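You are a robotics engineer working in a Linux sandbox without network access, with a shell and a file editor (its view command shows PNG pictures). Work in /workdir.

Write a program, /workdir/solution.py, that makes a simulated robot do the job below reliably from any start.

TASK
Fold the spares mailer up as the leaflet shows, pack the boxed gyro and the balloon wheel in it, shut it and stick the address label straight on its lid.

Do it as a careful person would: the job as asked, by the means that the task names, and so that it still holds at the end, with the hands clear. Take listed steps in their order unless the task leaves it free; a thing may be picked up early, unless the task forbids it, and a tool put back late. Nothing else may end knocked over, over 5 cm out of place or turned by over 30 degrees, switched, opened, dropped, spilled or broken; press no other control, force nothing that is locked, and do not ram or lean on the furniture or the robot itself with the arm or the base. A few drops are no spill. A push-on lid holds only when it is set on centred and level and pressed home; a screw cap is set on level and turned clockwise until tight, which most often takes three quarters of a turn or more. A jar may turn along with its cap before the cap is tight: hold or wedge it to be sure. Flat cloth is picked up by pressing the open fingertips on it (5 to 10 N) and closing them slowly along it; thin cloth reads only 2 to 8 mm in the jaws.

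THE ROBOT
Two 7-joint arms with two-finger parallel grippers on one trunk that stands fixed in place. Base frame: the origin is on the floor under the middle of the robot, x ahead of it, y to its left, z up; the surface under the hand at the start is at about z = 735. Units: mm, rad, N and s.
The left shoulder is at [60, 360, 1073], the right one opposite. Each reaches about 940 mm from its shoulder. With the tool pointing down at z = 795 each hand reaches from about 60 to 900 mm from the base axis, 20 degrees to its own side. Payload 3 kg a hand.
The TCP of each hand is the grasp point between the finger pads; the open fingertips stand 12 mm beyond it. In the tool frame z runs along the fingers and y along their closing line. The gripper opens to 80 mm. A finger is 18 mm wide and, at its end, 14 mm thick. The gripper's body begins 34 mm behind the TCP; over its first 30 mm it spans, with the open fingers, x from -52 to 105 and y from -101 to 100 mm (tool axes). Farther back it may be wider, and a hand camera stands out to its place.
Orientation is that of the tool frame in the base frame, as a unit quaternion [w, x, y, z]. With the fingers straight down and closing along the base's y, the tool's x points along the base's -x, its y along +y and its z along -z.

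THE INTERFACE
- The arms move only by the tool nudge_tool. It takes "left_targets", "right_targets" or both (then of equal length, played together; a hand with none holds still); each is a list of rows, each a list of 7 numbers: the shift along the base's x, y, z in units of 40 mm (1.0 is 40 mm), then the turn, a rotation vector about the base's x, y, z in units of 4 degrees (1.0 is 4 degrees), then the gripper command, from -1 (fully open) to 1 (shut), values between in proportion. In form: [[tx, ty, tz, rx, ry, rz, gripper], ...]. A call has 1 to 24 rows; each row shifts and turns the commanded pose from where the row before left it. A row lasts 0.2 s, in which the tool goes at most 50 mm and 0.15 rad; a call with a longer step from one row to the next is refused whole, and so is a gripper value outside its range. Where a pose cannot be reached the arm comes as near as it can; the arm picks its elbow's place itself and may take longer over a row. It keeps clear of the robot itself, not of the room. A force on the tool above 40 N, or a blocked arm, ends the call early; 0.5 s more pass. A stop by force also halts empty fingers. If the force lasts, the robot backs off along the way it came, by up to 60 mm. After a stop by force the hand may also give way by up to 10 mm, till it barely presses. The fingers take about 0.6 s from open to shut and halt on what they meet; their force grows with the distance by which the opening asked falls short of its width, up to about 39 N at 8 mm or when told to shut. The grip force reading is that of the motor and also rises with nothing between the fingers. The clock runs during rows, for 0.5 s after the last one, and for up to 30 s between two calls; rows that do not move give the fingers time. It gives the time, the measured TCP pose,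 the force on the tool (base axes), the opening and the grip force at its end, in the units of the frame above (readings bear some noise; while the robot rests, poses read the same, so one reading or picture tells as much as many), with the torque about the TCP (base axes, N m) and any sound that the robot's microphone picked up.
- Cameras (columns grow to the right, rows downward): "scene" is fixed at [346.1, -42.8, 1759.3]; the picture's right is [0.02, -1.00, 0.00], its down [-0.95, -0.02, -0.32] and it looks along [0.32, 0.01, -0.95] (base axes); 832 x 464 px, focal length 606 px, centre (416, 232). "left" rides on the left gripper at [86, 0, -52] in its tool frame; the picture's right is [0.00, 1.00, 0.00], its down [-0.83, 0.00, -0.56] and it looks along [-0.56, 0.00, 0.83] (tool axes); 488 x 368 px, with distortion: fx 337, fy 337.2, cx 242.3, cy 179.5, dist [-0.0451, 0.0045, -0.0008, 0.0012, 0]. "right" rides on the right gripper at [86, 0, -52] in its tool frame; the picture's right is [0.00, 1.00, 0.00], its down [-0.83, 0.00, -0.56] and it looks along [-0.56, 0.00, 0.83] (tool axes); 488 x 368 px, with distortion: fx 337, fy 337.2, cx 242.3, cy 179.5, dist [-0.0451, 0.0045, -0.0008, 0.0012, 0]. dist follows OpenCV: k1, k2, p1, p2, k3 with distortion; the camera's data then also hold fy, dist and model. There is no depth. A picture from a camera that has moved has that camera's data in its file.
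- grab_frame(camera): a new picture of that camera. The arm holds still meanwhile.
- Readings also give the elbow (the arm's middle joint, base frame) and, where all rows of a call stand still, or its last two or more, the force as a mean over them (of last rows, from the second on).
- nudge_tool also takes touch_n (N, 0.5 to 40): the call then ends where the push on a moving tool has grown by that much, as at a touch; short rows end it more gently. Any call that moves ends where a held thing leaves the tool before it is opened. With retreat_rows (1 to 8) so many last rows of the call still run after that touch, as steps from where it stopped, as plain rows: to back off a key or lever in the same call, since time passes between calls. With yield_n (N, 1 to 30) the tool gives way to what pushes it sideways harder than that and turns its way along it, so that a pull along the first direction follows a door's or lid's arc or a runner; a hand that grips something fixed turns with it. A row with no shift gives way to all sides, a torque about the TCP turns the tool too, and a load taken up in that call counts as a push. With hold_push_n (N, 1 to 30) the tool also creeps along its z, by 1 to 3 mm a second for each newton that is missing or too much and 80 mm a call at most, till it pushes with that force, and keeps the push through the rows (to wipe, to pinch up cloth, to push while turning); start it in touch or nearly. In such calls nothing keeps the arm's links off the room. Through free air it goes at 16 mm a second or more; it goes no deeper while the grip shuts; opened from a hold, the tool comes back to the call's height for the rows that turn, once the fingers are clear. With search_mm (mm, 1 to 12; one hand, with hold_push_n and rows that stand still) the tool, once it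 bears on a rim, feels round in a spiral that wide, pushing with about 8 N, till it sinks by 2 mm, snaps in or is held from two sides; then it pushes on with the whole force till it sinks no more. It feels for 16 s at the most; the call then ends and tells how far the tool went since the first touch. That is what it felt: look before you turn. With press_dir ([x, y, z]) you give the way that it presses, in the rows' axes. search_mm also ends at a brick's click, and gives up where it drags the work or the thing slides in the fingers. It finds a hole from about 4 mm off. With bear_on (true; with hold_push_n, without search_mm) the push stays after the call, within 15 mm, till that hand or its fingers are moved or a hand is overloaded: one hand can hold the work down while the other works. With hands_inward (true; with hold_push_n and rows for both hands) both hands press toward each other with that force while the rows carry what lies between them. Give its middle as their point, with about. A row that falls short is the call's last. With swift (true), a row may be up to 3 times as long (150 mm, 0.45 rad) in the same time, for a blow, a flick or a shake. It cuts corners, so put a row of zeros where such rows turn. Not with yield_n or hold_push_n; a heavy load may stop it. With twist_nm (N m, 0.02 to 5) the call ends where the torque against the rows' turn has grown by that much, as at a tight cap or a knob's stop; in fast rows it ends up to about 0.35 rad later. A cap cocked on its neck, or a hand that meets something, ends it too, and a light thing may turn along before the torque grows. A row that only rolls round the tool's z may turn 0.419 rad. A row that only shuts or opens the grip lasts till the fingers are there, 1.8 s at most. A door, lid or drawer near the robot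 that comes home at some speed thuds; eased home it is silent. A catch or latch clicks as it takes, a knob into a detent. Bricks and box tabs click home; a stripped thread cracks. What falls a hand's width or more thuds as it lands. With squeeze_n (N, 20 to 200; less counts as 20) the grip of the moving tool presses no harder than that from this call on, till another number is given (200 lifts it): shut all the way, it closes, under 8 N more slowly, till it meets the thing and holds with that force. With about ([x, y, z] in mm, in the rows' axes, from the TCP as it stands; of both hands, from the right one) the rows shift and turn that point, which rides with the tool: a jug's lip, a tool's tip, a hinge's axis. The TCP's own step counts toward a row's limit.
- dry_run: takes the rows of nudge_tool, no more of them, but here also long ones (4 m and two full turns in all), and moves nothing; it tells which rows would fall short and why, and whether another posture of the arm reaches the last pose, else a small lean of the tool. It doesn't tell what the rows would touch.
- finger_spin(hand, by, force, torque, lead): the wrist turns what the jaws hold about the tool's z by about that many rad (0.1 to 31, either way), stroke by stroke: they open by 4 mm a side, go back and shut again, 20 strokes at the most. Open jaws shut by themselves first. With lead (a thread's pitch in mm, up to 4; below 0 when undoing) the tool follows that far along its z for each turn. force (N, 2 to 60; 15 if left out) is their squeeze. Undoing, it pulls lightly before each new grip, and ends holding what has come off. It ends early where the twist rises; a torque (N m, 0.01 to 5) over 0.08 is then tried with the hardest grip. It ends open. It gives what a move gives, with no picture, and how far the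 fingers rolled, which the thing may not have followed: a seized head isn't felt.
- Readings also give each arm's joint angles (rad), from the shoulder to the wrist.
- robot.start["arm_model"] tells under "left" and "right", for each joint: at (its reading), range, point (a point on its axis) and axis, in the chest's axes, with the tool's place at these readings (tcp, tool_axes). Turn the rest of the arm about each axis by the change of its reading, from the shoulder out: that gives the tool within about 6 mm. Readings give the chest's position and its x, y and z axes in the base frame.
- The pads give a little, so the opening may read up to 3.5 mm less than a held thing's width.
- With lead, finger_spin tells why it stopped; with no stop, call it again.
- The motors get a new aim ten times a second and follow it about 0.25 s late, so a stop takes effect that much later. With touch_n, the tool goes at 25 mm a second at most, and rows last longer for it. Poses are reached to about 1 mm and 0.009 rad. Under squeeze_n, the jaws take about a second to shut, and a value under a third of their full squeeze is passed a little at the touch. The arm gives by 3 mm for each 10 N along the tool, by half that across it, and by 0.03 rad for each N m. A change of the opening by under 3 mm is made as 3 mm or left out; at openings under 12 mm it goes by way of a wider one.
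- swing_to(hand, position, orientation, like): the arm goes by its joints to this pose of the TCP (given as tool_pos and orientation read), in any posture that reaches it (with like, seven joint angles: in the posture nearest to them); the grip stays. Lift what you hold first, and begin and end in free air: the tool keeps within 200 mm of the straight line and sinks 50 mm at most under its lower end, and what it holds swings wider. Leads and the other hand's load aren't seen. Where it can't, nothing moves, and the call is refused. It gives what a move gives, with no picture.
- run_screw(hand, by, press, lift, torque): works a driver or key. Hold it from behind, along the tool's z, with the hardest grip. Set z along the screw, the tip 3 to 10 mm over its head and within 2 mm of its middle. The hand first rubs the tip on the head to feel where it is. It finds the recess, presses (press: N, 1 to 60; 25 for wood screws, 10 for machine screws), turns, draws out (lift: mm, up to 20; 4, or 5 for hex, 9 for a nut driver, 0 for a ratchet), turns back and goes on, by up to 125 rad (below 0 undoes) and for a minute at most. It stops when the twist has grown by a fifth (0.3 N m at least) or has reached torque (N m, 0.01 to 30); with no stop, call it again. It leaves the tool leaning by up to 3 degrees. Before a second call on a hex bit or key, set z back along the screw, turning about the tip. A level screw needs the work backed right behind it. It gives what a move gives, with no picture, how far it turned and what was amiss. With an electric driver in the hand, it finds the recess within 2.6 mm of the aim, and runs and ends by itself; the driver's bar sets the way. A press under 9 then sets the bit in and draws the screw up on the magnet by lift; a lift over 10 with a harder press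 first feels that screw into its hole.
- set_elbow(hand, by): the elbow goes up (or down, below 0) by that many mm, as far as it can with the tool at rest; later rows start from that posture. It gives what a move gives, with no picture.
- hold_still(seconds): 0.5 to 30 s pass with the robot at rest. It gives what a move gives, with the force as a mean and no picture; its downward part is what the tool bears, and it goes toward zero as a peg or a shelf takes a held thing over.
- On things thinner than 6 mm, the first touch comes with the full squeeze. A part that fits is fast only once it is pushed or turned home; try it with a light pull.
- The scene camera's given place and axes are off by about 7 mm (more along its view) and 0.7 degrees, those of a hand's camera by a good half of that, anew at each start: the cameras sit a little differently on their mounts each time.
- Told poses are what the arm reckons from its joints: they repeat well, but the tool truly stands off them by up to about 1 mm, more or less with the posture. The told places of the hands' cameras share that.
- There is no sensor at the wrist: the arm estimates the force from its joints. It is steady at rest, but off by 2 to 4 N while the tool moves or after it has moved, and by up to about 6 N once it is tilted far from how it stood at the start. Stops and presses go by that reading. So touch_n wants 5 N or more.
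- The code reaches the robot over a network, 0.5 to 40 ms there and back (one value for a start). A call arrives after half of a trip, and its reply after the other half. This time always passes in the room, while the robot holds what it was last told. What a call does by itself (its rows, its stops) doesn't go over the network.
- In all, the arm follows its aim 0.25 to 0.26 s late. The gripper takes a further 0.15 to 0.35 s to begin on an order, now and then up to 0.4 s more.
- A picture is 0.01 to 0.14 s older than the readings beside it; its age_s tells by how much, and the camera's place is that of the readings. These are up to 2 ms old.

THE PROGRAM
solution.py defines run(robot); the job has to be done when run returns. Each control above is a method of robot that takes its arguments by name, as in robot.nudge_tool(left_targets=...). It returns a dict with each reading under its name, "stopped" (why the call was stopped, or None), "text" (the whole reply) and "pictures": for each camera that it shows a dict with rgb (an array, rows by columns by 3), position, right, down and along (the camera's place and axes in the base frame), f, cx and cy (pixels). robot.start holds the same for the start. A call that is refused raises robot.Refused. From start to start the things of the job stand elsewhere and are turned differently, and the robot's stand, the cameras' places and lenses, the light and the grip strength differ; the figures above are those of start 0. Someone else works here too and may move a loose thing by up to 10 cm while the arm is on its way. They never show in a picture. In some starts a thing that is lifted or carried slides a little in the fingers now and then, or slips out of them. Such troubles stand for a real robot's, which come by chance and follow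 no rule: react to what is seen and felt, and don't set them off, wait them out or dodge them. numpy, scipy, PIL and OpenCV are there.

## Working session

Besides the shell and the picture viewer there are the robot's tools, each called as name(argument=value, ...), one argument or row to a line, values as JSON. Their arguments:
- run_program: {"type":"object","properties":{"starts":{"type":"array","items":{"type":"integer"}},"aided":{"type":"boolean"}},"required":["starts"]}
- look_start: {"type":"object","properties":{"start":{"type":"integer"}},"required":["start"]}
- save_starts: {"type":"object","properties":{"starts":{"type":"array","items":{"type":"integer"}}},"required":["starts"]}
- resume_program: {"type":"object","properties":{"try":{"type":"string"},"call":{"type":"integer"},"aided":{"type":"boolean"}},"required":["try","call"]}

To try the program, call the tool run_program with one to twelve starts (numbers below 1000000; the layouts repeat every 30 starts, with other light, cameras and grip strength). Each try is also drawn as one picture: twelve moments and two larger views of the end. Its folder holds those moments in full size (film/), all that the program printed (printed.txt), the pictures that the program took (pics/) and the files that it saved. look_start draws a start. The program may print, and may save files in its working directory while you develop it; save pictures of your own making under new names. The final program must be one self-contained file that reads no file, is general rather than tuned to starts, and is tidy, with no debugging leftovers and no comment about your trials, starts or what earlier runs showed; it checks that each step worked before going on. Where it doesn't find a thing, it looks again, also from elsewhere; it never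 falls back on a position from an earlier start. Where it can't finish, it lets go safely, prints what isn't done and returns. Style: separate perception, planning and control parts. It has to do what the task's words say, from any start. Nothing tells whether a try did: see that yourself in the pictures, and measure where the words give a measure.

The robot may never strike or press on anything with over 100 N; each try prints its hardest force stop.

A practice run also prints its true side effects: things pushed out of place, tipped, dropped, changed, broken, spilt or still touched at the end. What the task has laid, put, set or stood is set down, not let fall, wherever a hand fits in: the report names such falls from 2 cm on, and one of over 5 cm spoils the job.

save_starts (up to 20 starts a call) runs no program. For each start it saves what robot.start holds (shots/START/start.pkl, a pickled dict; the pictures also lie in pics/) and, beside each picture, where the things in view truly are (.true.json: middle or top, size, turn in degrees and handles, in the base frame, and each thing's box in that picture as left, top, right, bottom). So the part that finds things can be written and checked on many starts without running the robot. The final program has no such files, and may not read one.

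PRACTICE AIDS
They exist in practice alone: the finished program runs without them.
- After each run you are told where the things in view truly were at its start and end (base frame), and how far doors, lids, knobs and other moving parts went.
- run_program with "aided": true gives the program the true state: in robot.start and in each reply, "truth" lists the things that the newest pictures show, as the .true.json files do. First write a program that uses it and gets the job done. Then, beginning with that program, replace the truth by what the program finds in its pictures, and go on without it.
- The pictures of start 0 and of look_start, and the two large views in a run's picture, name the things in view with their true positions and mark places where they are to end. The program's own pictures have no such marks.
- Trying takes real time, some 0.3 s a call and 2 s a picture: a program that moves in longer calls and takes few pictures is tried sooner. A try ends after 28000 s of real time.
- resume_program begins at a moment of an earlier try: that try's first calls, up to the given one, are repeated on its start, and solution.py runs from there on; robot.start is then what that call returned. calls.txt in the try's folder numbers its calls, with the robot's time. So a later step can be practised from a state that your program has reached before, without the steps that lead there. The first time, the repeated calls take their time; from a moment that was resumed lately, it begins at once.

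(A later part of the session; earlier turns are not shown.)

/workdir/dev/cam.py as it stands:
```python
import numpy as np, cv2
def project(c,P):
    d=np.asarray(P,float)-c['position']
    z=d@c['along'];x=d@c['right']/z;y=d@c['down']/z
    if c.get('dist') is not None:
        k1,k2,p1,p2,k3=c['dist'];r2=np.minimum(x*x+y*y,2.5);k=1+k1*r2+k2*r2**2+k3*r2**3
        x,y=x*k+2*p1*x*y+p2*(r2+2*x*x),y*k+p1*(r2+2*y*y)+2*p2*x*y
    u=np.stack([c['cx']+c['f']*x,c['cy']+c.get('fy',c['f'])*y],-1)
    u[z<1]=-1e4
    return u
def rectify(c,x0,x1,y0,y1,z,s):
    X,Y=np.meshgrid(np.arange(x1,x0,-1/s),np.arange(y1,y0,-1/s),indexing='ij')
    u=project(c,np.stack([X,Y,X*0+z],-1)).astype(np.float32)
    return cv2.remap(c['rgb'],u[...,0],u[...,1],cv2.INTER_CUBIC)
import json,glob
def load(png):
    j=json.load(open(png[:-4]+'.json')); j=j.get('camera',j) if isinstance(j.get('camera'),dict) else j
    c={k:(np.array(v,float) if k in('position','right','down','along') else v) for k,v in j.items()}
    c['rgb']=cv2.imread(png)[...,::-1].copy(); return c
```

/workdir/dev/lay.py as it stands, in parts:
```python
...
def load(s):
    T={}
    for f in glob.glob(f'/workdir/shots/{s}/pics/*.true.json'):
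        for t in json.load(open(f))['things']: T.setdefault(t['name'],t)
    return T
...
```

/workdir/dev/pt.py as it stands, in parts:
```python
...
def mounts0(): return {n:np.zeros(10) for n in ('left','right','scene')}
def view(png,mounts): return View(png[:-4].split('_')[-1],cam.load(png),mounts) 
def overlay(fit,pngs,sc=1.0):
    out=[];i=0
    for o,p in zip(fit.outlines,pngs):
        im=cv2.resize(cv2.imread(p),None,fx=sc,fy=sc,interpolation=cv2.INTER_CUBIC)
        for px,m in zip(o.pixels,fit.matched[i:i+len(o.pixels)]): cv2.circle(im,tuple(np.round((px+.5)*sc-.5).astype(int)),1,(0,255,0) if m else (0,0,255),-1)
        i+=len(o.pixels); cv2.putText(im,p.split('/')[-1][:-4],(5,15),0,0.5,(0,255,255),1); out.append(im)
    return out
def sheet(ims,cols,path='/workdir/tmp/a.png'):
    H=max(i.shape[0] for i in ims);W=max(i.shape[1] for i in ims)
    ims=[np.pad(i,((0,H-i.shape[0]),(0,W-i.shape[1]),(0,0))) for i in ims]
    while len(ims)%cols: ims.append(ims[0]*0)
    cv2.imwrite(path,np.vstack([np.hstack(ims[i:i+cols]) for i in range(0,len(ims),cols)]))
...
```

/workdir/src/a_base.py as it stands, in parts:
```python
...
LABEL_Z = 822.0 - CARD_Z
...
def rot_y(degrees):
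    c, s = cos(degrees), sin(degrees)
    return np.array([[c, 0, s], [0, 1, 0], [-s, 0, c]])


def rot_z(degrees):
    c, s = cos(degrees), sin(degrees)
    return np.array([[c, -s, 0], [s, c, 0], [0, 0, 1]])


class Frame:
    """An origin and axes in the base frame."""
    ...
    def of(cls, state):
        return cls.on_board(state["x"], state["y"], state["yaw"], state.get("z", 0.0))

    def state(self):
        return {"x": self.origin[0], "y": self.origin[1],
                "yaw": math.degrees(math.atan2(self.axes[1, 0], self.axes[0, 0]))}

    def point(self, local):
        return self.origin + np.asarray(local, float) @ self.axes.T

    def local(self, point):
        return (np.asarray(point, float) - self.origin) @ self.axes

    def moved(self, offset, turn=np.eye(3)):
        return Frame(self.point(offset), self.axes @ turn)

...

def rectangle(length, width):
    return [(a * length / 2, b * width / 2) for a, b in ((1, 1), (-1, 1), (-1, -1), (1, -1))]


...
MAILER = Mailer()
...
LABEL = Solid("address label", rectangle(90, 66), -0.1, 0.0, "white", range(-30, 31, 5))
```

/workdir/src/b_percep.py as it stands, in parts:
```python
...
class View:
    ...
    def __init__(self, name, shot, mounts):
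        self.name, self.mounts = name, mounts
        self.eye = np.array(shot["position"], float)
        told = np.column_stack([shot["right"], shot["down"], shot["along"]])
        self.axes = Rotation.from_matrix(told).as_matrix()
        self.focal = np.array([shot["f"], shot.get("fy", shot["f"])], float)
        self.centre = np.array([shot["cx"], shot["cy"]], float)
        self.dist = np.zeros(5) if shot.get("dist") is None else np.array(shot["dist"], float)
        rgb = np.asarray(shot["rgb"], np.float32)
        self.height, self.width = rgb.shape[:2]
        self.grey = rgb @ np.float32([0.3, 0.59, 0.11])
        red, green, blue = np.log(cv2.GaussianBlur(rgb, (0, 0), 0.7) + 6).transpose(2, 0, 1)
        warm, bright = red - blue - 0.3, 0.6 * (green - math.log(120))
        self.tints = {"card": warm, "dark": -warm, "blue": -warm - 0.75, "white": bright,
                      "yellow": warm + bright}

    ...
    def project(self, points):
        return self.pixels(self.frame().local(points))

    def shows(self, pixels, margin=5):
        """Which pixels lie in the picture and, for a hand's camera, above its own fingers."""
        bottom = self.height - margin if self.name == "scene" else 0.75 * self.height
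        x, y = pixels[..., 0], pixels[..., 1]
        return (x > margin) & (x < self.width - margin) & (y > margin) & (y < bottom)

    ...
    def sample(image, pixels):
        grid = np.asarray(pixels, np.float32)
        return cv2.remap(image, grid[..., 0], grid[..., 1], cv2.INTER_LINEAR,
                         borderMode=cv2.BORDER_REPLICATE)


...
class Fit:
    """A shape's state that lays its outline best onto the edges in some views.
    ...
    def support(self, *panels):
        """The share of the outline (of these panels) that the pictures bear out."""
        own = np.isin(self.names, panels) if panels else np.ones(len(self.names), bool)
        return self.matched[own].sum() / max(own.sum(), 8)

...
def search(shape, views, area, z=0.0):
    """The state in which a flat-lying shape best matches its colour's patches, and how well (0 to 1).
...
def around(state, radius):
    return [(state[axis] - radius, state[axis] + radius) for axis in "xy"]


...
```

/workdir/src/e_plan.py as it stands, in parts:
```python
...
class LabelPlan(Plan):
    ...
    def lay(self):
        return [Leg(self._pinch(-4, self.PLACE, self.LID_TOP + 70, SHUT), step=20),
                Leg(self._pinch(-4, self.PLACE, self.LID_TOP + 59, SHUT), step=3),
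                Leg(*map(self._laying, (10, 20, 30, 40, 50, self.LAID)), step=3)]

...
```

View /workdir/runs/064_start0/film.png

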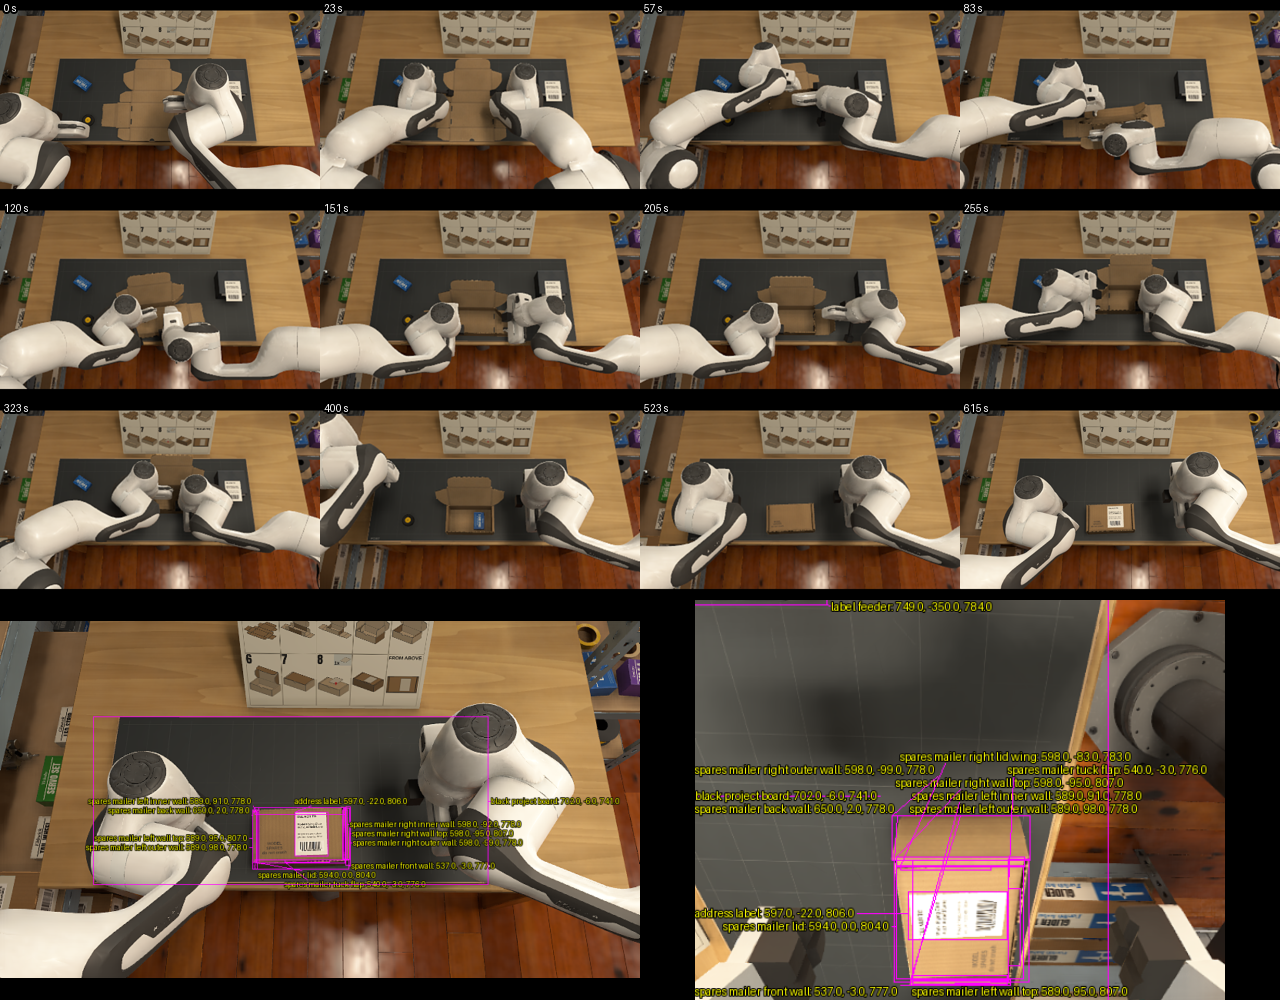

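```bash
cd /workdir; cat runs/064_start0/log.txt | cut -c1-190 | grep -v " w 5.*  | " | sed -n '1,45p;100,260p'; ls runs/064_start0/pics | tail -60 | grep png
```

```text
== locking the left wall after call 165
166 t302 lock_side_wall:2 l 682,-84,748 y0 t0 B=91 F=91 LFe=94 lid=-24 RBe=90 RFe=90 Ri=91 Ro=90 Rt=88  gyro[763, 316, 755, 146, 0] wheel[590, 272, 755, -77, 0] label[707, -350, 822, 0, 0] |
167 t304 lock_side_wall:3 l 682,-84,748 y0 t0 LBe=94  | l[0,0,1] w0 s18 r[-2,-1,12] w2  
168 t306 lock_side_wall:3 l 682,-84,748 y0 t0   | l[-1,6,4] w0 s18 r[-1,-1,11] w2  
169 t311 lock_side_wall:3 l 683,-85,748 y0 t0 Li=19 Lo=11 Lt=44  | l[0,2,1] w0 s33 r[-2,-3,12] w2  
170 t313 lock_side_wall:3 l 683,-84,748 y0 t0 Li=12 Lo=59 Lt=31  | l[0,2,2] w0 s32 r[-2,-3,12] w2  
171 t315 lock_side_wall:3 l 683,-84,748 y0 t0 Lo=72  | l[0,0,1] w80 s32 r[-1,-1,12] w2  
172 t318 lock_side_wall:7 l 683,-84,748 y0 t0 Li=17 Lo=90 Lt=75  | l[1,0,3] w55 s33 r[-2,-1,12] w2  
173 t320 lock_side_wall:7 l 683,-86,748 y0 t0 Li=51 Lt=99  | l[2,0,2] w31 s23 r[0,-2,12] w2  
174 t321 lock_side_wall:7 l 683,-84,748 y0 t0 LBe=90 LFe=90 Li=63  | l[-2,-4,1] w22 s19 r[0,-1,11] w2  
175 t322 lock_side_wall:7 l 683,-84,748 y0 t0 Li=110 Lt=70  | l[-2,-1,6] w9 s19 r[0,-1,10] w2  
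176 t323 lock_side_wall:8 r 683,-84,748 y0 t0   | l[-1,-1,7] w9 r[0,-3,15] w2 s67  
177 t325 lock_side_wall:8 l 683,-84,748 y0 t0 Li=92 Lo=89 Lt=75  | l[-1,-1,2] w26 s19 r[0,-3,15] w2  
178 t327 lock_side_wall:8 l 683,-84,748 y0 t0 Li=88 Lt=80  | l[-5,0,12] w26 s19 r[1,-2,14] w2  
179 t328 lock_side_wall:8 l 683,-84,748 y0 t0 Li=102 Lt=72  | l[-4,-1,11] w14 s19 r[1,-2,14] w2  
180 t330 lock_side_wall:8 l 683,-84,748 y0 t0  wheel[591, 272, 755, -77, 0] | l[-8,1,21] w14 s19 r[1,-2,14] w2  
181 t331 lock_side_wall:8 l 683,-84,748 y0 t0 Li=104  | l[0,0,0] w26 s19 r[0,-2,15] w2  
182 t333 lock_side_wall:8 l 683,-84,748 y0 t0   | l[1,-1,0] w36 s26 r[0,-2,15] w2  
183 t338 lock_side_wall:8 l 683,-82,748 y0 t0   | l[-1,-9,7] w37 s16 r[-1,2,15] w2  
184 t340 lock_side_wall:8 l 682,-79,748 y1 t0 Li=106 Lt=75  | l[-2,-16,5] w38 s12 r[1,7,13] w2  
185 t343 lock_side_wall:8 l 682,-79,748 y1 t0 Li=91 Lt=89  | l[-6,-4,17] w36 s17 r[1,6,12] w2  
186 t344 lock_side_wall:9 l 683,-81,749 y0 t0   | l[-1,0,0] w60 s18 r[0,3,13] w2  
187 t346 lock_side_wall:11 l 683,-82,749 y0 t0   | l[-1,0,1] w80 s18 r[0,0,14] w2  
188 t347 lock_side_wall:11 w 683,-82,748 y0 t0   | l[-1,-1,1] w80 r[-1,1,15] w2  
   FIT mailer [189] err [0.7 3.6 0.2] sup 0.91 n78 x=683.7(0.2) y=-78.4(0.3) yaw=0.2(0.2) left outer=90.8(1.0)
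   FIT mailer [189] err [0.7 3.6 0.3] sup 0.94 n78 x=683.7(0.2) y=-78.4(0.3) yaw=0.3(0.2)
== letting go of the tray after call 189
190 t349 leave_tray:1 l 683,-82,748 y0 t0   | l[1,0,1] w80 s16 r[-1,1,14] w2  
191 t351 leave_tray:1 l 683,-82,748 y0 t0   | l[-1,0,1] w80 s-4 r[-1,0,15] w2  
192 t354 leave_tray:2 r 588,1,749 y0 t0   | l[-1,0,1] w80 r[-1,0,1] w2 s66  
193 t355 leave_tray:2 r 588,1,748 y0 t0   | l[-1,0,1] w80 r[-2,-1,3] w2 s66  
194 t356 leave_tray:2 r 588,1,748 y0 t0   | l[-1,0,1] w80 r[-4,-4,12] w2 s66  
195 t357 leave_tray:2 r 588,1,748 y0 t0   | l[-1,0,1] w80 r[-4,-4,15] w2 s66  
196 t358 leave_tray:3 r 588,1,748 y0 t0   | l[-1,0,1] w80 r[-1,-1,0] w40 s66  
197 t359 leave_tray:3 r 588,1,748 y0 t0   | l[0,-1,0] w80 r[-1,1,1] w80 s66  
198 t361 leave_tray:4 lr 588,1,748 y0 t0   | l[-1,0,0] w80 s-2 r[-1,-1,1] w80 s61  
202 t364 leave_tray:4 lr 588,1,748 y0 t0   | l[0,-1,0] w80 s-1 r[-2,-1,1] w80 s67  
   FIT mailer [200, 201, 204, 205] err [ 1.4 -0.7  0.1] sup 0.68 n288 x=589.4(0.1) y=0.3(0.2) yaw=0.1(0.1) lid=-23.4(0.6)
== packing the gyro after call 205
206 t369 pack:6 l 588,1,748 y0 t0   | l[-1,-1,-1] w80 s-5 r[-1,-1,0] w80  
   FIT boxed gyro [208] err [ 1.4  2.  -0.4] sup 0.82 n68 x=764.4(0.3) y=318.0(0.4) yaw=-34.4(0.7)
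   FIND boxed gyro [208] score 0.73 
209 t375 pack:6 l 588,1,748 y0 t0   | l[0,0,0] w80 s-1 r[-1,0,0] w80  
   FIT boxed gyro [212] err [ 2.3  0.9 -0.1] sup 0.71 n68 x=765.3(0.3) y=316.9(0.3) yaw=-34.1(0.6)
   FIND boxed gyro [212] score 0.61 
272 t475 crease_wings:22 r 590,2,749 y1 t0 lid=-5 T=108  gyro[587, -36, 759, -89, 0] wheel[588, 38, 759, -75, 0] | l[-1,1,8] w5 r[2,-1,6] w70 s57  
273 t477 crease_wings:22 r 592,0,748 y3 t0   gyro[591, -38, 758, -87, 0] wheel[590, 37, 758, -73, 0] | l[-2,1,9] w5 r[2,0,4] w36 s58  
274 t479 crease_wings:23 l 592,0,748 y3 t0 Lw=104  gyro[591, -37, 758, -87, 0] | l[1,1,0] w66 s-1 r[-1,-1,4] w36  
275 t480 crease_wings:23 l 592,0,748 y3 t0   | l[1,1,0] w66 s-2 r[-1,-2,4] w36  
== shutting the lid after call 277
278 t484 shut_lid:2 l 592,0,748 y3 t0   | l[0,0,1] w80 s-4 r[-1,-1,4] w36  
281 t486 shut_lid:2 l 592,1,748 y3 t0   | l[0,0,1] w80 s-5 r[-1,0,4] w36  
   FIT mailer [280, 283] err [ 1.1  1.9 -0.4] sup 0.86 n139 x=593.1(0.2) y=2.9(0.2) yaw=2.6(0.1) lid=-1.7(1.6)
284 t491 shut_lid:4 l 592,1,748 y3 t0   | l[1,0,0] w70 s-2 r[-1,0,4] w36  
285 t494 shut_lid:4 l 592,1,748 y3 t0 Lo=90  | l[-3,2,14] w70 s-2 r[-1,0,4] w36  
286 t495 shut_lid:5 r 592,1,748 y3 t0 lid=3  | l[-2,3,14] w70 r[0,-1,3] w36 s57  
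287 t496 shut_lid:5 r 592,1,748 y3 t0 lid=23 label[708, -350, 822, 0, 0] | l[-3,2,14] w70 r[-1,2,4] w37 s53  
288 t498 shut_lid:5 r 592,0,748 y3 t0 lid=41 T=112  | l[-2,3,15] w70 r[-3,-1,5] w37 s49  
289 t499 shut_lid:5 r 592,0,748 y3 t0 lid=48 T=115  | l[-2,2,14] w70 r[-3,0,4] w39 s48  
290 t501 shut_lid:5 r 593,0,748 y3 t0 lid=52  gyro[591, -38, 758, -87, 0] | l[0,2,13] w70 r[-2,-1,4] w42 s49  
291 t502 shut_lid:5 r 593,0,748 y3 t0 lid=58 wheel[590, 36, 758, -73, 0] | l[3,1,2] w70 r[-2,-1,4] w41 s48  STOP stopped in row 1 (right hand): the held thing left the tool; the commanded po
292 t504 shut_lid:5 l 593,0,748 y3 t0   | l[-4,6,18] w70 s-2 r[0,-1,3] w41  
293 t505 shut_lid:5 r 593,0,748 y3 t0   gyro[592, -38, 758, -87, 0] wheel[591, 36, 758, -73, 0] | l[-2,5,17] w70 r[-4,-2,6] w41 s48  
294 t505 shut_lid:5 r 593,0,748 y3 t0 lid=63  | l[-3,5,18] w70 r[-3,-3,4] w41 s48  
295 t507 shut_lid:5 r 594,0,748 y3 t0 lid=67 T=112  | l[1,1,3] w70 r[-1,-2,2] w40 s47  STOP stopped in row 1 (right hand): the held thing left the tool; the commanded pose is now the measure
296 t508 shut_lid:5 l 594,0,748 y3 t0   gyro[593, -38, 758, -87, 0] wheel[592, 36, 758, -73, 0] | l[-4,3,18] w70 s-1 r[-1,0,3] w40  
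297 t509 shut_lid:5 r 594,0,748 y3 t0   | l[-6,4,20] w70 r[-3,0,5] w40 s48  
298 t510 shut_lid:5 r 594,0,748 y3 t0 F=89 T=104  | l[-3,4,19] w70 r[2,-2,3] w70 s49  
299 t512 shut_lid:5 r 594,0,748 y3 t0 lid=84 T=95  | l[-2,4,18] w70 r[0,-1,2] w76 s53  
300 t514 shut_lid:5 r 594,-1,748 y3 t0 lid=91 T=88  | l[-1,4,18] w70 r[0,-1,4] w76 s53  
302 t519 shut_lid:7 r 594,-1,748 y3 t0   | l[-1,4,17] w70 r[-1,0,1] w76 s54  
303 t521 shut_lid:8 l 594,-1,748 y3 t0   | l[0,0,1] w70 s-2 r[-1,0,1] w76  
304 t523 shut_lid:10 lr 594,-1,748 y3 t0   | l[-1,1,0] w80 s-4 r[-1,-1,0] w80 s55  
308 t527 shut_lid:10 lr 594,-1,748 y3 t0   | l[-1,0,0] w80 s-4 r[-1,-1,1] w80 s46  
   FIT mailer [306, 307, 310, 311] err [ 1.5 -0.3 -0.3] sup 0.70 n271 x=595.5(0.1) y=-1.3(0.2) yaw=2.7(0.1) lid=91.0(5.0)
== peeling the label after call 311
312 t530 peel_label:2 r 594,-1,748 y3 t0   | l[-1,-1,0] w80 r[-1,1,0] w80 s41  
   FIT address label [314] err [ 0.2 -0.8  0.3] sup 1.00 n136 x=708.2(0.2) y=-350.8(0.1) yaw=0.3(0.3)
   FIND address label [314] score 0.94 
315 t533 peel_label:4 r 594,-1,748 y3 t0   | l[0,1,0] w80 r[-1,-1,-1] w80 s44  
318 t537 peel_label:5 r 594,-1,748 y3 t0   | l[0,0,1] w80 r[-2,0,1] w40 s56  
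   FIT address label [317, 320] err [ 0.9 -0.9  0.6] sup 0.94 n250 x=708.9(0.1) y=-350.9(0.1) yaw=0.6(0.2)
   FIND address label [317, 320] score 0.83 
321 t539 peel_label:8 r 594,-1,748 y3 t0   | l[-1,1,0] w80 r[0,-1,0] w40 s56  
322 t541 peel_label:9 r 594,-1,748 y3 t0   | l[0,0,0] w80 r[0,-1,2] w40 s50  
323 t542 peel_label:10 r 594,-1,748 y3 t0   | l[0,1,0] w80 r[-1,-3,2] w40 s53  
324 t544 peel_label:10 r 594,-1,748 y3 t0   | l[1,1,0] w80 r[-2,-1,0] w40 s54  
327 t546 peel_label:12 r 594,-1,748 y3 t0  label[715, -350, 833, 0, 0] | l[0,1,1] w80 r[0,0,15] w0 s54  
328 t551 peel_label:13 r 594,-1,748 y3 t0  label[730, -351, 862, 0, 51] | l[0,0,2] w80 r[-1,0,0] w0 s51  
329 t552 peel_label:13 r 594,-1,748 y3 t0  label[709, -351, 893, 0, 51] | l[0,1,1] w80 r[0,-2,0] w0 s48  
330 t553 peel_label:14 w 594,-1,748 y3 t0  label[709, -351, 894, 0, 51] | l[0,1,1] w80 r[0,-2,1] w0  
== sticking the label on after call 331
332 t557 stick_label:3 r 594,-1,748 y3 t0  label[607, -20, 874, 3, 51] | l[0,0,1] w80 r[0,0,0] w0 s51  
333 t562 stick_label:4 l 594,-1,748 y3 t0  label[606, -20, 874, 3, 51] | l[0,0,0] w80 s-5 r[-1,-1,1] w0  
336 t564 stick_label:5 r 594,-1,748 y3 t0  label[612, -20, 853, 3, 51] | l[0,0,0] w80 r[-1,-1,2] w0 s52  
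337 t565 stick_label:5 r 594,-1,748 y3 t0  label[612, -20, 843, 3, 51] | l[0,0,0] w80 r[1,-1,2] w0 s52  
338 t569 stick_label:5 r 593,0,748 y3 t0   gyro[592, -38, 758, -87, 0] wheel[591, 37, 758, -73, 0] label[601, -21, 820, 3, 6] | l[-1,1,0] w80 r[0,-2,2] w0 s53  
339 t570 stick_label:6 w 593,0,748 y3 t0  label[601, -21, 821, 3, 6] | l[-1,1,0] w80 r[0,-2,2] w0  
341 t573 stick_label:7 l 594,0,748 y3 t0   gyro[592, -38, 758, -88, 0] wheel[591, 37, 758, -74, 0] label[601, -21, 821, 2, 6] | l[1,0,-1] w0 s4 r[0,0,2] w0  
342 t575 stick_label:7 l 593,0,748 y3 t0  label[601, -21, 820, 2, 10] | l[1,0,11] w0 s4 r[0,-1,2] w0  
343 t576 stick_label:8 r 593,0,748 y3 t0   gyro[591, -38, 758, -88, 0] | l[1,0,12] w0 r[-1,-1,0] w12 s53  
344 t580 stick_label:8 r 593,0,748 y3 t0  label[596, -21, 808, 2, 4] | l[1,0,12] w0 r[-1,-2,1] w12 s53  
345 t582 stick_label:8 r 593,0,748 y3 t0   | l[1,0,12] w0 r[0,-1,1] w12 s52  
346 t583 stick_label:8 r 593,0,748 y3 t0   | l[1,0,12] w0 r[-2,0,1] w12 s54  
347 t586 stick_label:9 l 593,0,748 y3 t0  label[596, -21, 806, 2, 2] | l[0,0,1] w0 s-0 r[-1,-2,2] w12  
348 t588 stick_label:10 r 593,0,748 y3 t0   | l[0,0,-1] w0 r[-1,0,1] w80 s63  
349 t593 stick_label:11 l 593,0,748 y3 t0   | l[-1,-1,-2] w80 s-10 r[-1,0,0] w80  
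352 t597 stick_label:13 l 593,0,748 y3 t0   | l[0,0,0] w30 s-14 r[-1,0,0] w80  
353 t598 stick_label:13 l 593,0,749 y3 t1   gyro[592, -38, 759, -88, 1] wheel[591, 37, 759, -74, 1] label[597, -21, 807, 2, 2] | l[-4,2,14] w30 s-15 r[-1,0,0] w80  
354 t599 stick_label:13 l 593,0,748 y3 t0   gyro[591, -38, 758, -88, 0] wheel[591, 37, 758, -74, 0] label[596, -21, 806, 2, 2] | l[0,0,0] w30 s-14 r[-1,0,0] w80  
355 t600 stick_label:13 l 593,0,748 y3 t0   | l[-1,0,2] w30 s-13 r[-1,-1,0] w80  
356 t602 stick_label:13 l 593,0,748 y3 t0   gyro[592, -38, 758, -88, 0] wheel[591, 36, 758, -74, 0] | l[-5,2,13] w30 s-14 r[-1,-1,0] w80  
357 t603 stick_label:13 l 593,0,748 y3 t0   | l[0,0,1] w30 s-13 r[-1,0,1] w80  
358 t604 stick_label:13 l 593,0,748 y3 t0   | l[-1,0,1] w30 s-12 r[-1,-1,0] w80  
359 t605 stick_label:13 l 594,0,748 y3 t0  label[596, -22, 806, 2, 2] | l[-5,3,11] w30 s-13 r[-1,-1,0] w80  
360 t606 stick_label:13 l 594,0,748 y3 t0  label[597, -22, 806, 2, 2] | l[-1,0,0] w30 s-12 r[-1,-1,0] w80  
361 t608 stick_label:13 l 594,0,748 y3 t0   | l[0,0,1] w30 s-13 r[-2,-1,1] w80  
362 t609 stick_label:13 l 594,0,748 y3 t0   | l[-2,3,10] w30 s-13 r[-2,-1,0] w80  
363 t610 stick_label:13 l 594,0,748 y3 t0   | l[0,0,0] w30 s-12 r[-2,-1,0] w80  
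364 t611 stick_label:14 l 594,0,748 y3 t0   | l[0,-1,0] w80 s-10 r[-1,-1,0] w80  
367 t614 stick_label:14 l 594,0,748 y3 t0   | l[0,0,2] w80 s-4 r[-1,0,0] w80  
END {'B': 91.3, 'F': 89.4, 'LFe': 90.0, 'lid': 91.2, 'RBe': 89.5, 'RFe': 89.5, 'Ri': 91.0, 'Ro': 89.5, 'Rt': 88.3, 'LBe': 90.0, 'Li': 90.8, 'Lo': 90.4, 'Lt': 88.6, 'T': 88.4, 'Lw': 103.5, 'R
237_left.png
238_right.png
241_left.png
242_right.png
245_left.png
249_left.png
261_left.png
265_left.png
269_left.png
279_left.png
283_left.png
284_right.png
308_right.png
319_left.png
322_left.png
325_left.png
350_left.png
351_right.png
354_left.png
355_right.png
358_right.png
361_right.png
364_right.png
370_right.png
376_right.png
380_left.png
385_left.png
397_left.png
413_left.png
416_left.png
```

```bash
cd /workdir && cat dev/mont.py | head -20; cat dev/rv.py; cd runs/064_start0/pics; python3 - <<'E'
from PIL import Image, ImageDraw
fs=['308_right','319_left','322_left','325_left','350_left','351_right','354_left','355_right','358_right','361_right','364_right','370_right']
def mont(fs,out,cols=4,s=0.75):
    w,h=int(488*s),int(368*s); M=Image.new('RGB',(w*cols,h*((len(fs)+cols-1)//cols)))
    for i,f in enumerate(fs):
        im=Image.open(f+'.png').convert('RGB').resize((w,h)); ImageDraw.Draw(im).text((4,4),f,fill=(255,255,0)); M.paste(im,(i%cols*w,i//cols*h))
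    M.save(out)
mont(fs,'/workdir/tmp/m1.png')
mont(['376_right','380_left','385_left','397_left','413_left','416_left'],'/workdir/tmp/m2.png',3,1.0)
E
```

```text
import sys,cv2,numpy as np
# usage: mont.py out cols scale files...
out,cols,sc=sys.argv[1],int(sys.argv[2]),float(sys.argv[3])
ims=[]
for f in sys.argv[4:]:
    im=cv2.imread(f); im=cv2.resize(im,None,fx=sc,fy=sc,interpolation=cv2.INTER_CUBIC if sc>1 else cv2.INTER_AREA)
    cv2.putText(im,f.split('/')[-1][:-4],(5,18),0,0.6,(0,255,255),2); ims.append(im)
H=max(i.shape[0] for i in ims);W=max(i.shape[1] for i in ims)
ims=[np.pad(i,((0,H-i.shape[0]),(0,W-i.shape[1]),(0,0))) for i in ims]
while len(ims)%cols: ims.append(ims[0]*0)
cv2.imwrite(out,np.vstack([np.hstack(ims[i:i+cols]) for i in range(0,len(ims),cols)]))
# views and fits of a run
from pt import *
import pickle
def load_run(name):
    D=pickle.load(open(f'/workdir/runs/{name}/dev.pkl','rb'))
    P=[p for p in sorted(glob.glob(f'/workdir/runs/{name}/pics/*.png')) if '/000_' not in p]
    return D,P
def shot_calls(D):
    used={c['n'] for c in D['calls']}; first=min(used)
    return [n for n in range(first,max(used)+5) if n not in used]
def views_of(D,P,fit):
    S=shot_calls(D); m={k:v.copy() for k,v in fit['mounts'].items()}
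    pngs=[P[S.index(n)] for n,_ in fit['views']]
    return [view(p,m) for p in pngs],pngs
def paint(v,png,e,f):
    im=cv2.imread(png); 
    for st,col in ((e,(0,255,0)),(f,(0,0,255))):
        cv2.drawContours(im,cv2.findContours(silhouette(MAILER,st,v),cv2.RETR_LIST,cv2.CHAIN_APPROX_NONE)[0],-1,col,1)
    return im
```

View /workdir/tmp/m1.png

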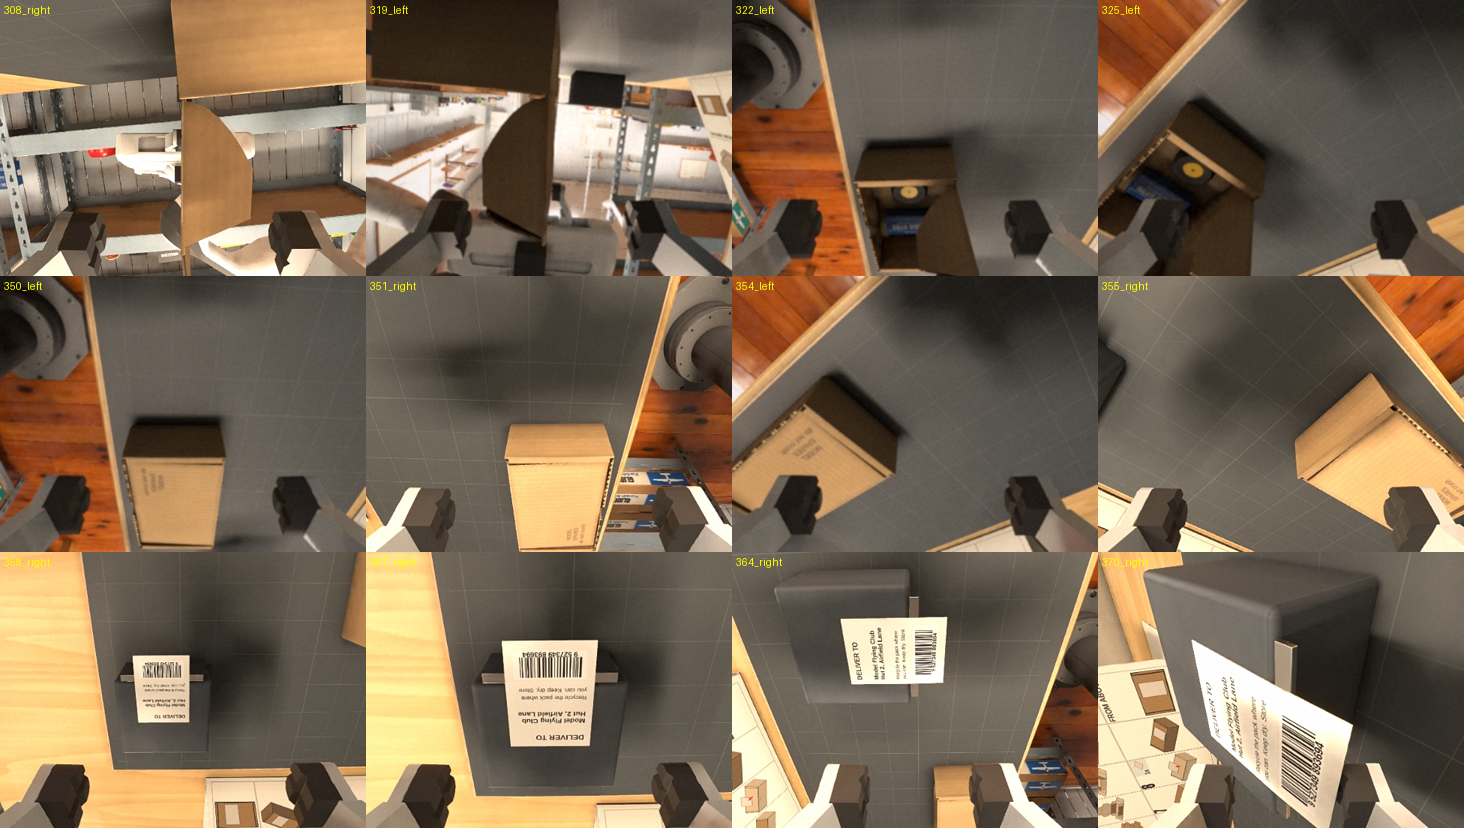

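View /workdir/tmp/m2.png

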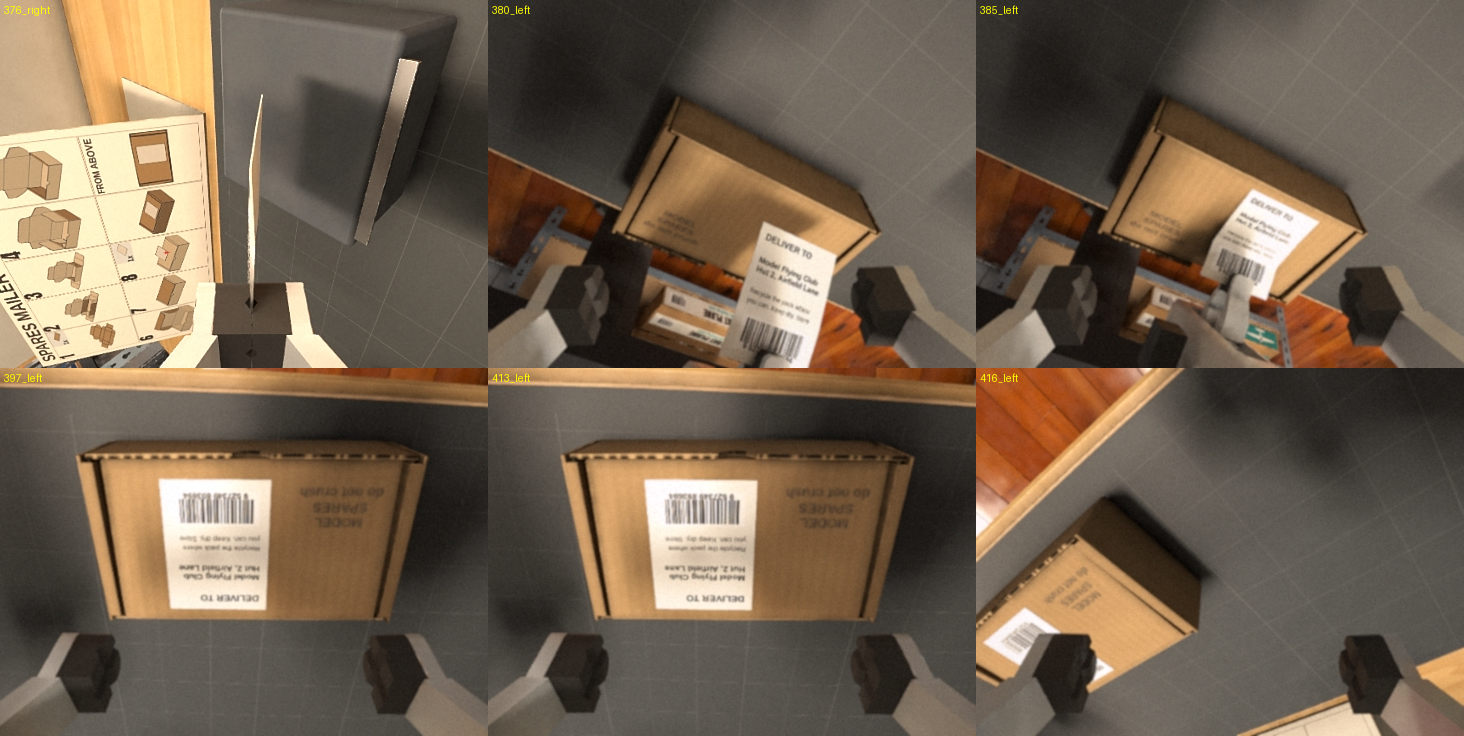

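```bash
cd /workdir && cat dev/pt.py dev/lay.py; ls shots | wc -l; ls shots/0 shots/0/pics; python3 - <<'E'
import json,glob,numpy as np
from PIL import Image
for S in sorted(int(s) for s in __import__('os').listdir('/workdir/shots')):
    o=''
    for cam in ('scene','right','left'):
        p=glob.glob(f'/workdir/shots/{S}/pics/*{cam}.png')[0]; im=np.array(Image.open(p).convert('RGB')).astype(float)
        T=json.load(open(p[:-4]+'.true.json')); T=T if isinstance(T,list) else T.get('things',T)
        for t in T:
            if t['name']=='address label' and cam!='scene':
                b=[int(x) for x in t['box']]; c=im[max(b[1],0):b[3],max(b[0],0):b[2]].reshape(-1,3)
                if len(c): o+=' %s label %s'%(cam,np.percentile(c,75,0).astype(int))
    print(S,o)
E
```

```text
import sys,glob,json,time
sys.path.insert(0,'/workdir/dev')
import cam
for f in sorted(glob.glob('/workdir/src/[a-c]_*.py')): exec(compile(open(f).read(),f,'exec'))
np.set_printoptions(precision=2,suppress=True,linewidth=200)
def mounts0(): return {n:np.zeros(10) for n in ('left','right','scene')}
def view(png,mounts): return View(png[:-4].split('_')[-1],cam.load(png),mounts) 
def overlay(fit,pngs,sc=1.0):
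    out=[];i=0
    for o,p in zip(fit.outlines,pngs):
        im=cv2.resize(cv2.imread(p),None,fx=sc,fy=sc,interpolation=cv2.INTER_CUBIC)
        for px,m in zip(o.pixels,fit.matched[i:i+len(o.pixels)]): cv2.circle(im,tuple(np.round((px+.5)*sc-.5).astype(int)),1,(0,255,0) if m else (0,0,255),-1)
        i+=len(o.pixels); cv2.putText(im,p.split('/')[-1][:-4],(5,15),0,0.5,(0,255,255),1); out.append(im)
    return out
def sheet(ims,cols,path='/workdir/tmp/a.png'):
    H=max(i.shape[0] for i in ims);W=max(i.shape[1] for i in ims)
    ims=[np.pad(i,((0,H-i.shape[0]),(0,W-i.shape[1]),(0,0))) for i in ims]
    while len(ims)%cols: ims.append(ims[0]*0)
    cv2.imwrite(path,np.vstack([np.hstack(ims[i:i+cols]) for i in range(0,len(ims),cols)]))
TRUE={1:(572,-71,13),4:(572,-120,0),9:(572,80,0),19:(565,96,0),22:(576,-51,-4),28:(565,-5,0)}
import json,glob,numpy as np
def load(s):
    T={}
    for f in glob.glob(f'/workdir/shots/{s}/pics/*.true.json'):
        for t in json.load(open(f))['things']: T.setdefault(t['name'],t)
    return T
if __name__=='__main__':
  for s in range(30):
    T=load(s); b=[t for n,t in T.items() if 'board' in n or ' mat' in n]
    ks=[n for n in T if 'mailer ' not in n]
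    out=[]
    for n in sorted(ks):
        t=T[n]; out.append('%s %d,%d,%d'%(n,*t['centre'][:2],t.get('yaw',0)+90))
    print(s,' | '.join(out))
30
shots/0:
pics
start.pkl

shots/0/pics:
000_left.json
000_left.png
000_left.true.json
000_right.json
000_right.png
000_right.true.json
000_scene.json
000_scene.png
000_scene.true.jsonTraceback (most recent call last):
  File "<stdin>", line 10, in <module>
KeyError: 'box'
```

```bash
cd /workdir/dev && cat > t25.py <<'E'
# label colours in all hand pictures that show it
from pt import *
import lay,re
for d in sorted(glob.glob('/workdir/shots/*'),key=lambda d:int(d.split('/')[-1]))+sorted(glob.glob('/workdir/runs/059*'))+sorted(glob.glob('/workdir/runs/063*')):
    S=int(re.findall(r'\d+',d)[-1]); T=lay.load(S); t=T.get('address label'); m=T.get('spares mailer')
    if not t: continue
    o=''
    for p in sorted(glob.glob(d+'/pics/*right.png'))[:4]:
        v=view(p,mounts0()); rgb=cv2.imread(p)[...,::-1].astype(np.float32)
        def col(c,r,q):
            g=np.array([[np.array(c)+(a,b,0) for a in np.linspace(-r,r,15)] for b in np.linspace(-r,r,15)]); px=v.project(g)
            return np.percentile(v.sample(rgb,px).reshape(-1,3),q,0).astype(int) if v.shows(px).all() else None
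        L=col(t['centre'],22,80)
        if L is not None: o+=' | label %s board %s card %s'%(L,col(np.array(t['centre'])+(-110,0,-75),15,50),col(m['centre'],30,50)); break
    if o: print(d[9:],o)
E
python3 t25.py
```

```text
shots/1  | label [255 254 250] board [97 97 94] card None
shots/2  | label [255 254 254] board [84 84 83] card None
shots/5  | label [239 238 241] board None card None
shots/8  | label [231 223 210] board None card None
shots/9  | label [217 217 214] board None card None
shots/10  | label [213 209 208] board None card None
shots/11  | label [254 254 253] board [87 86 84] card [149 119  84]
shots/12  | label [255 254 254] board [106 100  94] card None
shots/13  | label [239 237 231] board [74 74 74] card [160 131  95]
shots/14  | label [255 252 244] board None card [119  94  66]
shots/15  | label [243 246 248] board None card [167 143 109]
shots/16  | label [216 219 216] board None card None
shots/17  | label [254 255 254] board None card None
shots/18  | label [254 254 255] board None card None
shots/19  | label [255 248 236] board [102  94  84] card None
shots/20  | label [243 238 237] board [88 86 84] card [173 139  99]
shots/21  | label [252 254 255] board [89 92 95] card [159 133  99]
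shots/22  | label [253 251 243] board None card None
shots/23  | label [237 231 227] board None card None
shots/24  | label [251 240 228] board [82 78 73] card [145 110  75]
shots/27  | label [241 234 233] board None card None
shots/28  | label [229 228 216] board None card None
shots/29  | label [227 230 234] board [79 82 84] card None
runs/059_start1  | label [255 254 250] board [97 97 94] card None
runs/059_start19  | label [255 248 236] board [102  94  84] card None
runs/059_start22  | label [253 251 243] board None card None
runs/059_start28  | label [229 228 216] board None card None
runs/059_start4  | label [255 254 254] board [102 101  96] card [147 116  81]
runs/059_start9  | label [217 217 214] board None card None
runs/063_start0  | label [255 254 245] board [99 90 79] card [147 107  67]
runs/063_start19  | label [255 248 236] board [102  94  84] card None
runs/063_start22  | label [253 251 243] board None card None
```

```bash
cd /workdir && python3 - <<'E'
p='src/a_base.py'; s=open(p).read()
s=s.replace('''def rectangle(length, width):''','''class HeldLabel:
    """The label as it hangs from the fingertips: slid and turned between them, and drooping."""

    name, colour = "address label", "white"
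    OVERHANG = 78

    def __init__(self, tips):
        self.tips, self.slabs = tips, LABEL.slabs

    def frames(self, state):
        held = self.tips.moved((state["along"], state["across"], 0), rot_z(state["turn"]))
        return {"body": held.moved((0, 0, 0), rot_y(state["droop"])).moved((self.OVERHANG - 45, 0, 0))}


def rectangle(length, width):''')
open(p,'w').write(s)
p='src/b_percep.py'; s=open(p).read()
s=s.replace('''"blue": -warm - 0.75, "white": bright,
                      "yellow": warm + bright}''','''"blue": -warm - 0.75, "yellow": warm + bright,
                      "white": 0.8 * (blue - math.log(150))}''')
open(p,'w').write(s)
E
cd dev; cat > t26.py <<'E'
from rv import *
D=pickle.load(open('/workdir/runs/064_start0/dev.pkl','rb')); m=D['fits'][-1]['mounts']; box=[f for f in D['fits'] if f['shape']=='mailer'][-1]['state']
P='/workdir/runs/064_start0/pics/%s.png'
F=Frame.of(box); ims=[]
tips=F.moved((-10,-20,150),rot_y(45))
for g in ((0,0,0),(6,0,0),(0,7,0),(0,0,8),(-6,-6,-8)):
  f=Fit(HeldLabel(tips),dict(along=g[0],across=g[1],turn=g[2],droop=6),dict(along=8,across=8,turn=8,droop=5),[view(P%'380_left',m)],20); print({k:round(v,1) for k,v in f.state.items()},{k:round(v,1) for k,v in f.error.items()},f.support())
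ims+=overlay(f,[P%'380_left'])
x,y,_=F.point((0,-20,0))
for p in ('397_left','413_left'):
    f=Fit(LABEL,dict(x=x,y=y,yaw=box['yaw'],z=58),dict(x=10,y=10,yaw=8),[view(P%p,m)],20); print(f.state,f.support(),F.local(Frame.of(f.state).origin),f.state['yaw']-box['yaw']); ims+=overlay(f,[P%p])
    v=[view(P%p,m)]; g=Fit(MAILER,box,dict(x=8,y=8,yaw=3),v,6); print('  box',g.state['x'],g.state['y'],g.state['yaw'],g.support(), search(LABEL,v,around(box,60),58))
for p in ('358_right','361_right','364_right','370_right','376_right'):
    v=[view(P%p,m)]; print(p,search(LABEL,v,around(dict(x=708,y=-350),100),LABEL_Z)); f=Fit(LABEL,dict(x=708,y=-350,yaw=0,z=LABEL_Z),dict(x=10,y=10,yaw=8),v,8); print('  ',f.state,f.support()); ims+=overlay(f,[P%p])
sheet(ims,4)
E
python3 t26.py
```

```text
{'along': np.float64(1.1), 'across': np.float64(0.7), 'turn': np.float64(-0.5), 'droop': np.float64(4.9)} {'along': np.float64(0.6), 'across': np.float64(1.0), 'turn': np.float64(0.6), 'droop': np.float64(1.6)} 1.0
{'along': np.float64(1.2), 'across': np.float64(0.7), 'turn': np.float64(-0.5), 'droop': np.float64(5.0)} {'along': np.float64(0.6), 'across': np.float64(1.0), 'turn': np.float64(0.6), 'droop': np.float64(1.6)} 1.0
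{'along': np.float64(1.1), 'across': np.float64(0.9), 'turn': np.float64(-0.5), 'droop': np.float64(4.7)} {'along': np.float64(0.6), 'across': np.float64(1.0), 'turn': np.float64(0.6), 'droop': np.float64(1.6)} 1.0
{'along': np.float64(1.1), 'across': np.float64(0.7), 'turn': np.float64(-0.4), 'droop': np.float64(4.9)} {'along': np.float64(0.6), 'across': np.float64(1.0), 'turn': np.float64(0.6), 'droop': np.float64(1.6)} 1.0
{'along': np.float64(1.1), 'across': np.float64(0.7), 'turn': np.float64(-0.5), 'droop': np.float64(5.0)} {'along': np.float64(0.6), 'across': np.float64(1.0), 'turn': np.float64(0.6), 'droop': np.float64(1.6)} 1.0
{'x': np.float64(595.9589893167245), 'y': np.float64(-18.81331219312445), 'yaw': np.float64(1.8694596538728359), 'z': 58} 0.8823529411764706 [ -0.41 -17.56  58.  ] -0.863763344678063
  box 594.2570284658882 2.480343504494589 2.550837345442285 0.9930555555555556 ({'x': np.float64(595.5355899413494), 'y': np.float64(-19.256691571013135), 'z': 58, 'yaw': 0.0}, 0.8300331234931946)
{'x': np.float64(596.6306946668583), 'y': np.float64(-19.061436587684312), 'yaw': np.float64(1.8892152828359832), 'z': 58} 0.8823529411764706 [  0.24 -17.84  58.  ] -0.8440077157149157
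  box 594.818063480584 2.608486353142322 2.5222691637548875 0.9236111111111112 ({'x': np.float64(597.5355899413494), 'y': np.float64(-19.256691571013135), 'z': 58, 'yaw': 0.0}, 0.7904658913612366)
358_right ({'x': np.float64(708.0), 'y': np.float64(-352.0), 'z': 73.5, 'yaw': 0.0}, 0.7404776215553284)
   {'x': np.float64(708.2197560766474), 'y': np.float64(-350.7739535309136), 'yaw': np.float64(0.26204425430244216), 'z': 73.5} 1.0
361_right ({'x': np.float64(708.0), 'y': np.float64(-352.0), 'z': 73.5, 'yaw': 0.0}, 0.8099481463432312)
   {'x': np.float64(708.1398882858975), 'y': np.float64(-351.0655644348151), 'yaw': np.float64(0.3680774340244335), 'z': 73.5} 0.95
364_right ({'x': np.float64(708.0), 'y': np.float64(-352.0), 'z': 73.5, 'yaw': 0.0}, 0.8658263683319092)
   {'x': np.float64(708.9143267492954), 'y': np.float64(-350.7836552869623), 'yaw': np.float64(0.6182323693738222), 'z': 73.5} 1.0
370_right ({'x': np.float64(712.0), 'y': np.float64(-350.0), 'z': 73.5, 'yaw': 0.0}, 0.5598791241645813)
   {'x': np.float64(712.7026043649375), 'y': np.float64(-349.6452983246945), 'yaw': np.float64(0.9002240768248877), 'z': 73.5} 0.76
376_right ({'x': np.float64(764.0), 'y': np.float64(-448.0), 'z': 73.5, 'yaw': 5.0}, 0.14613419771194458)
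   {'x': np.float64(708.0), 'y': np.float64(-350.0), 'yaw': np.float64(0.0), 'z': 73.5} 0.0
```

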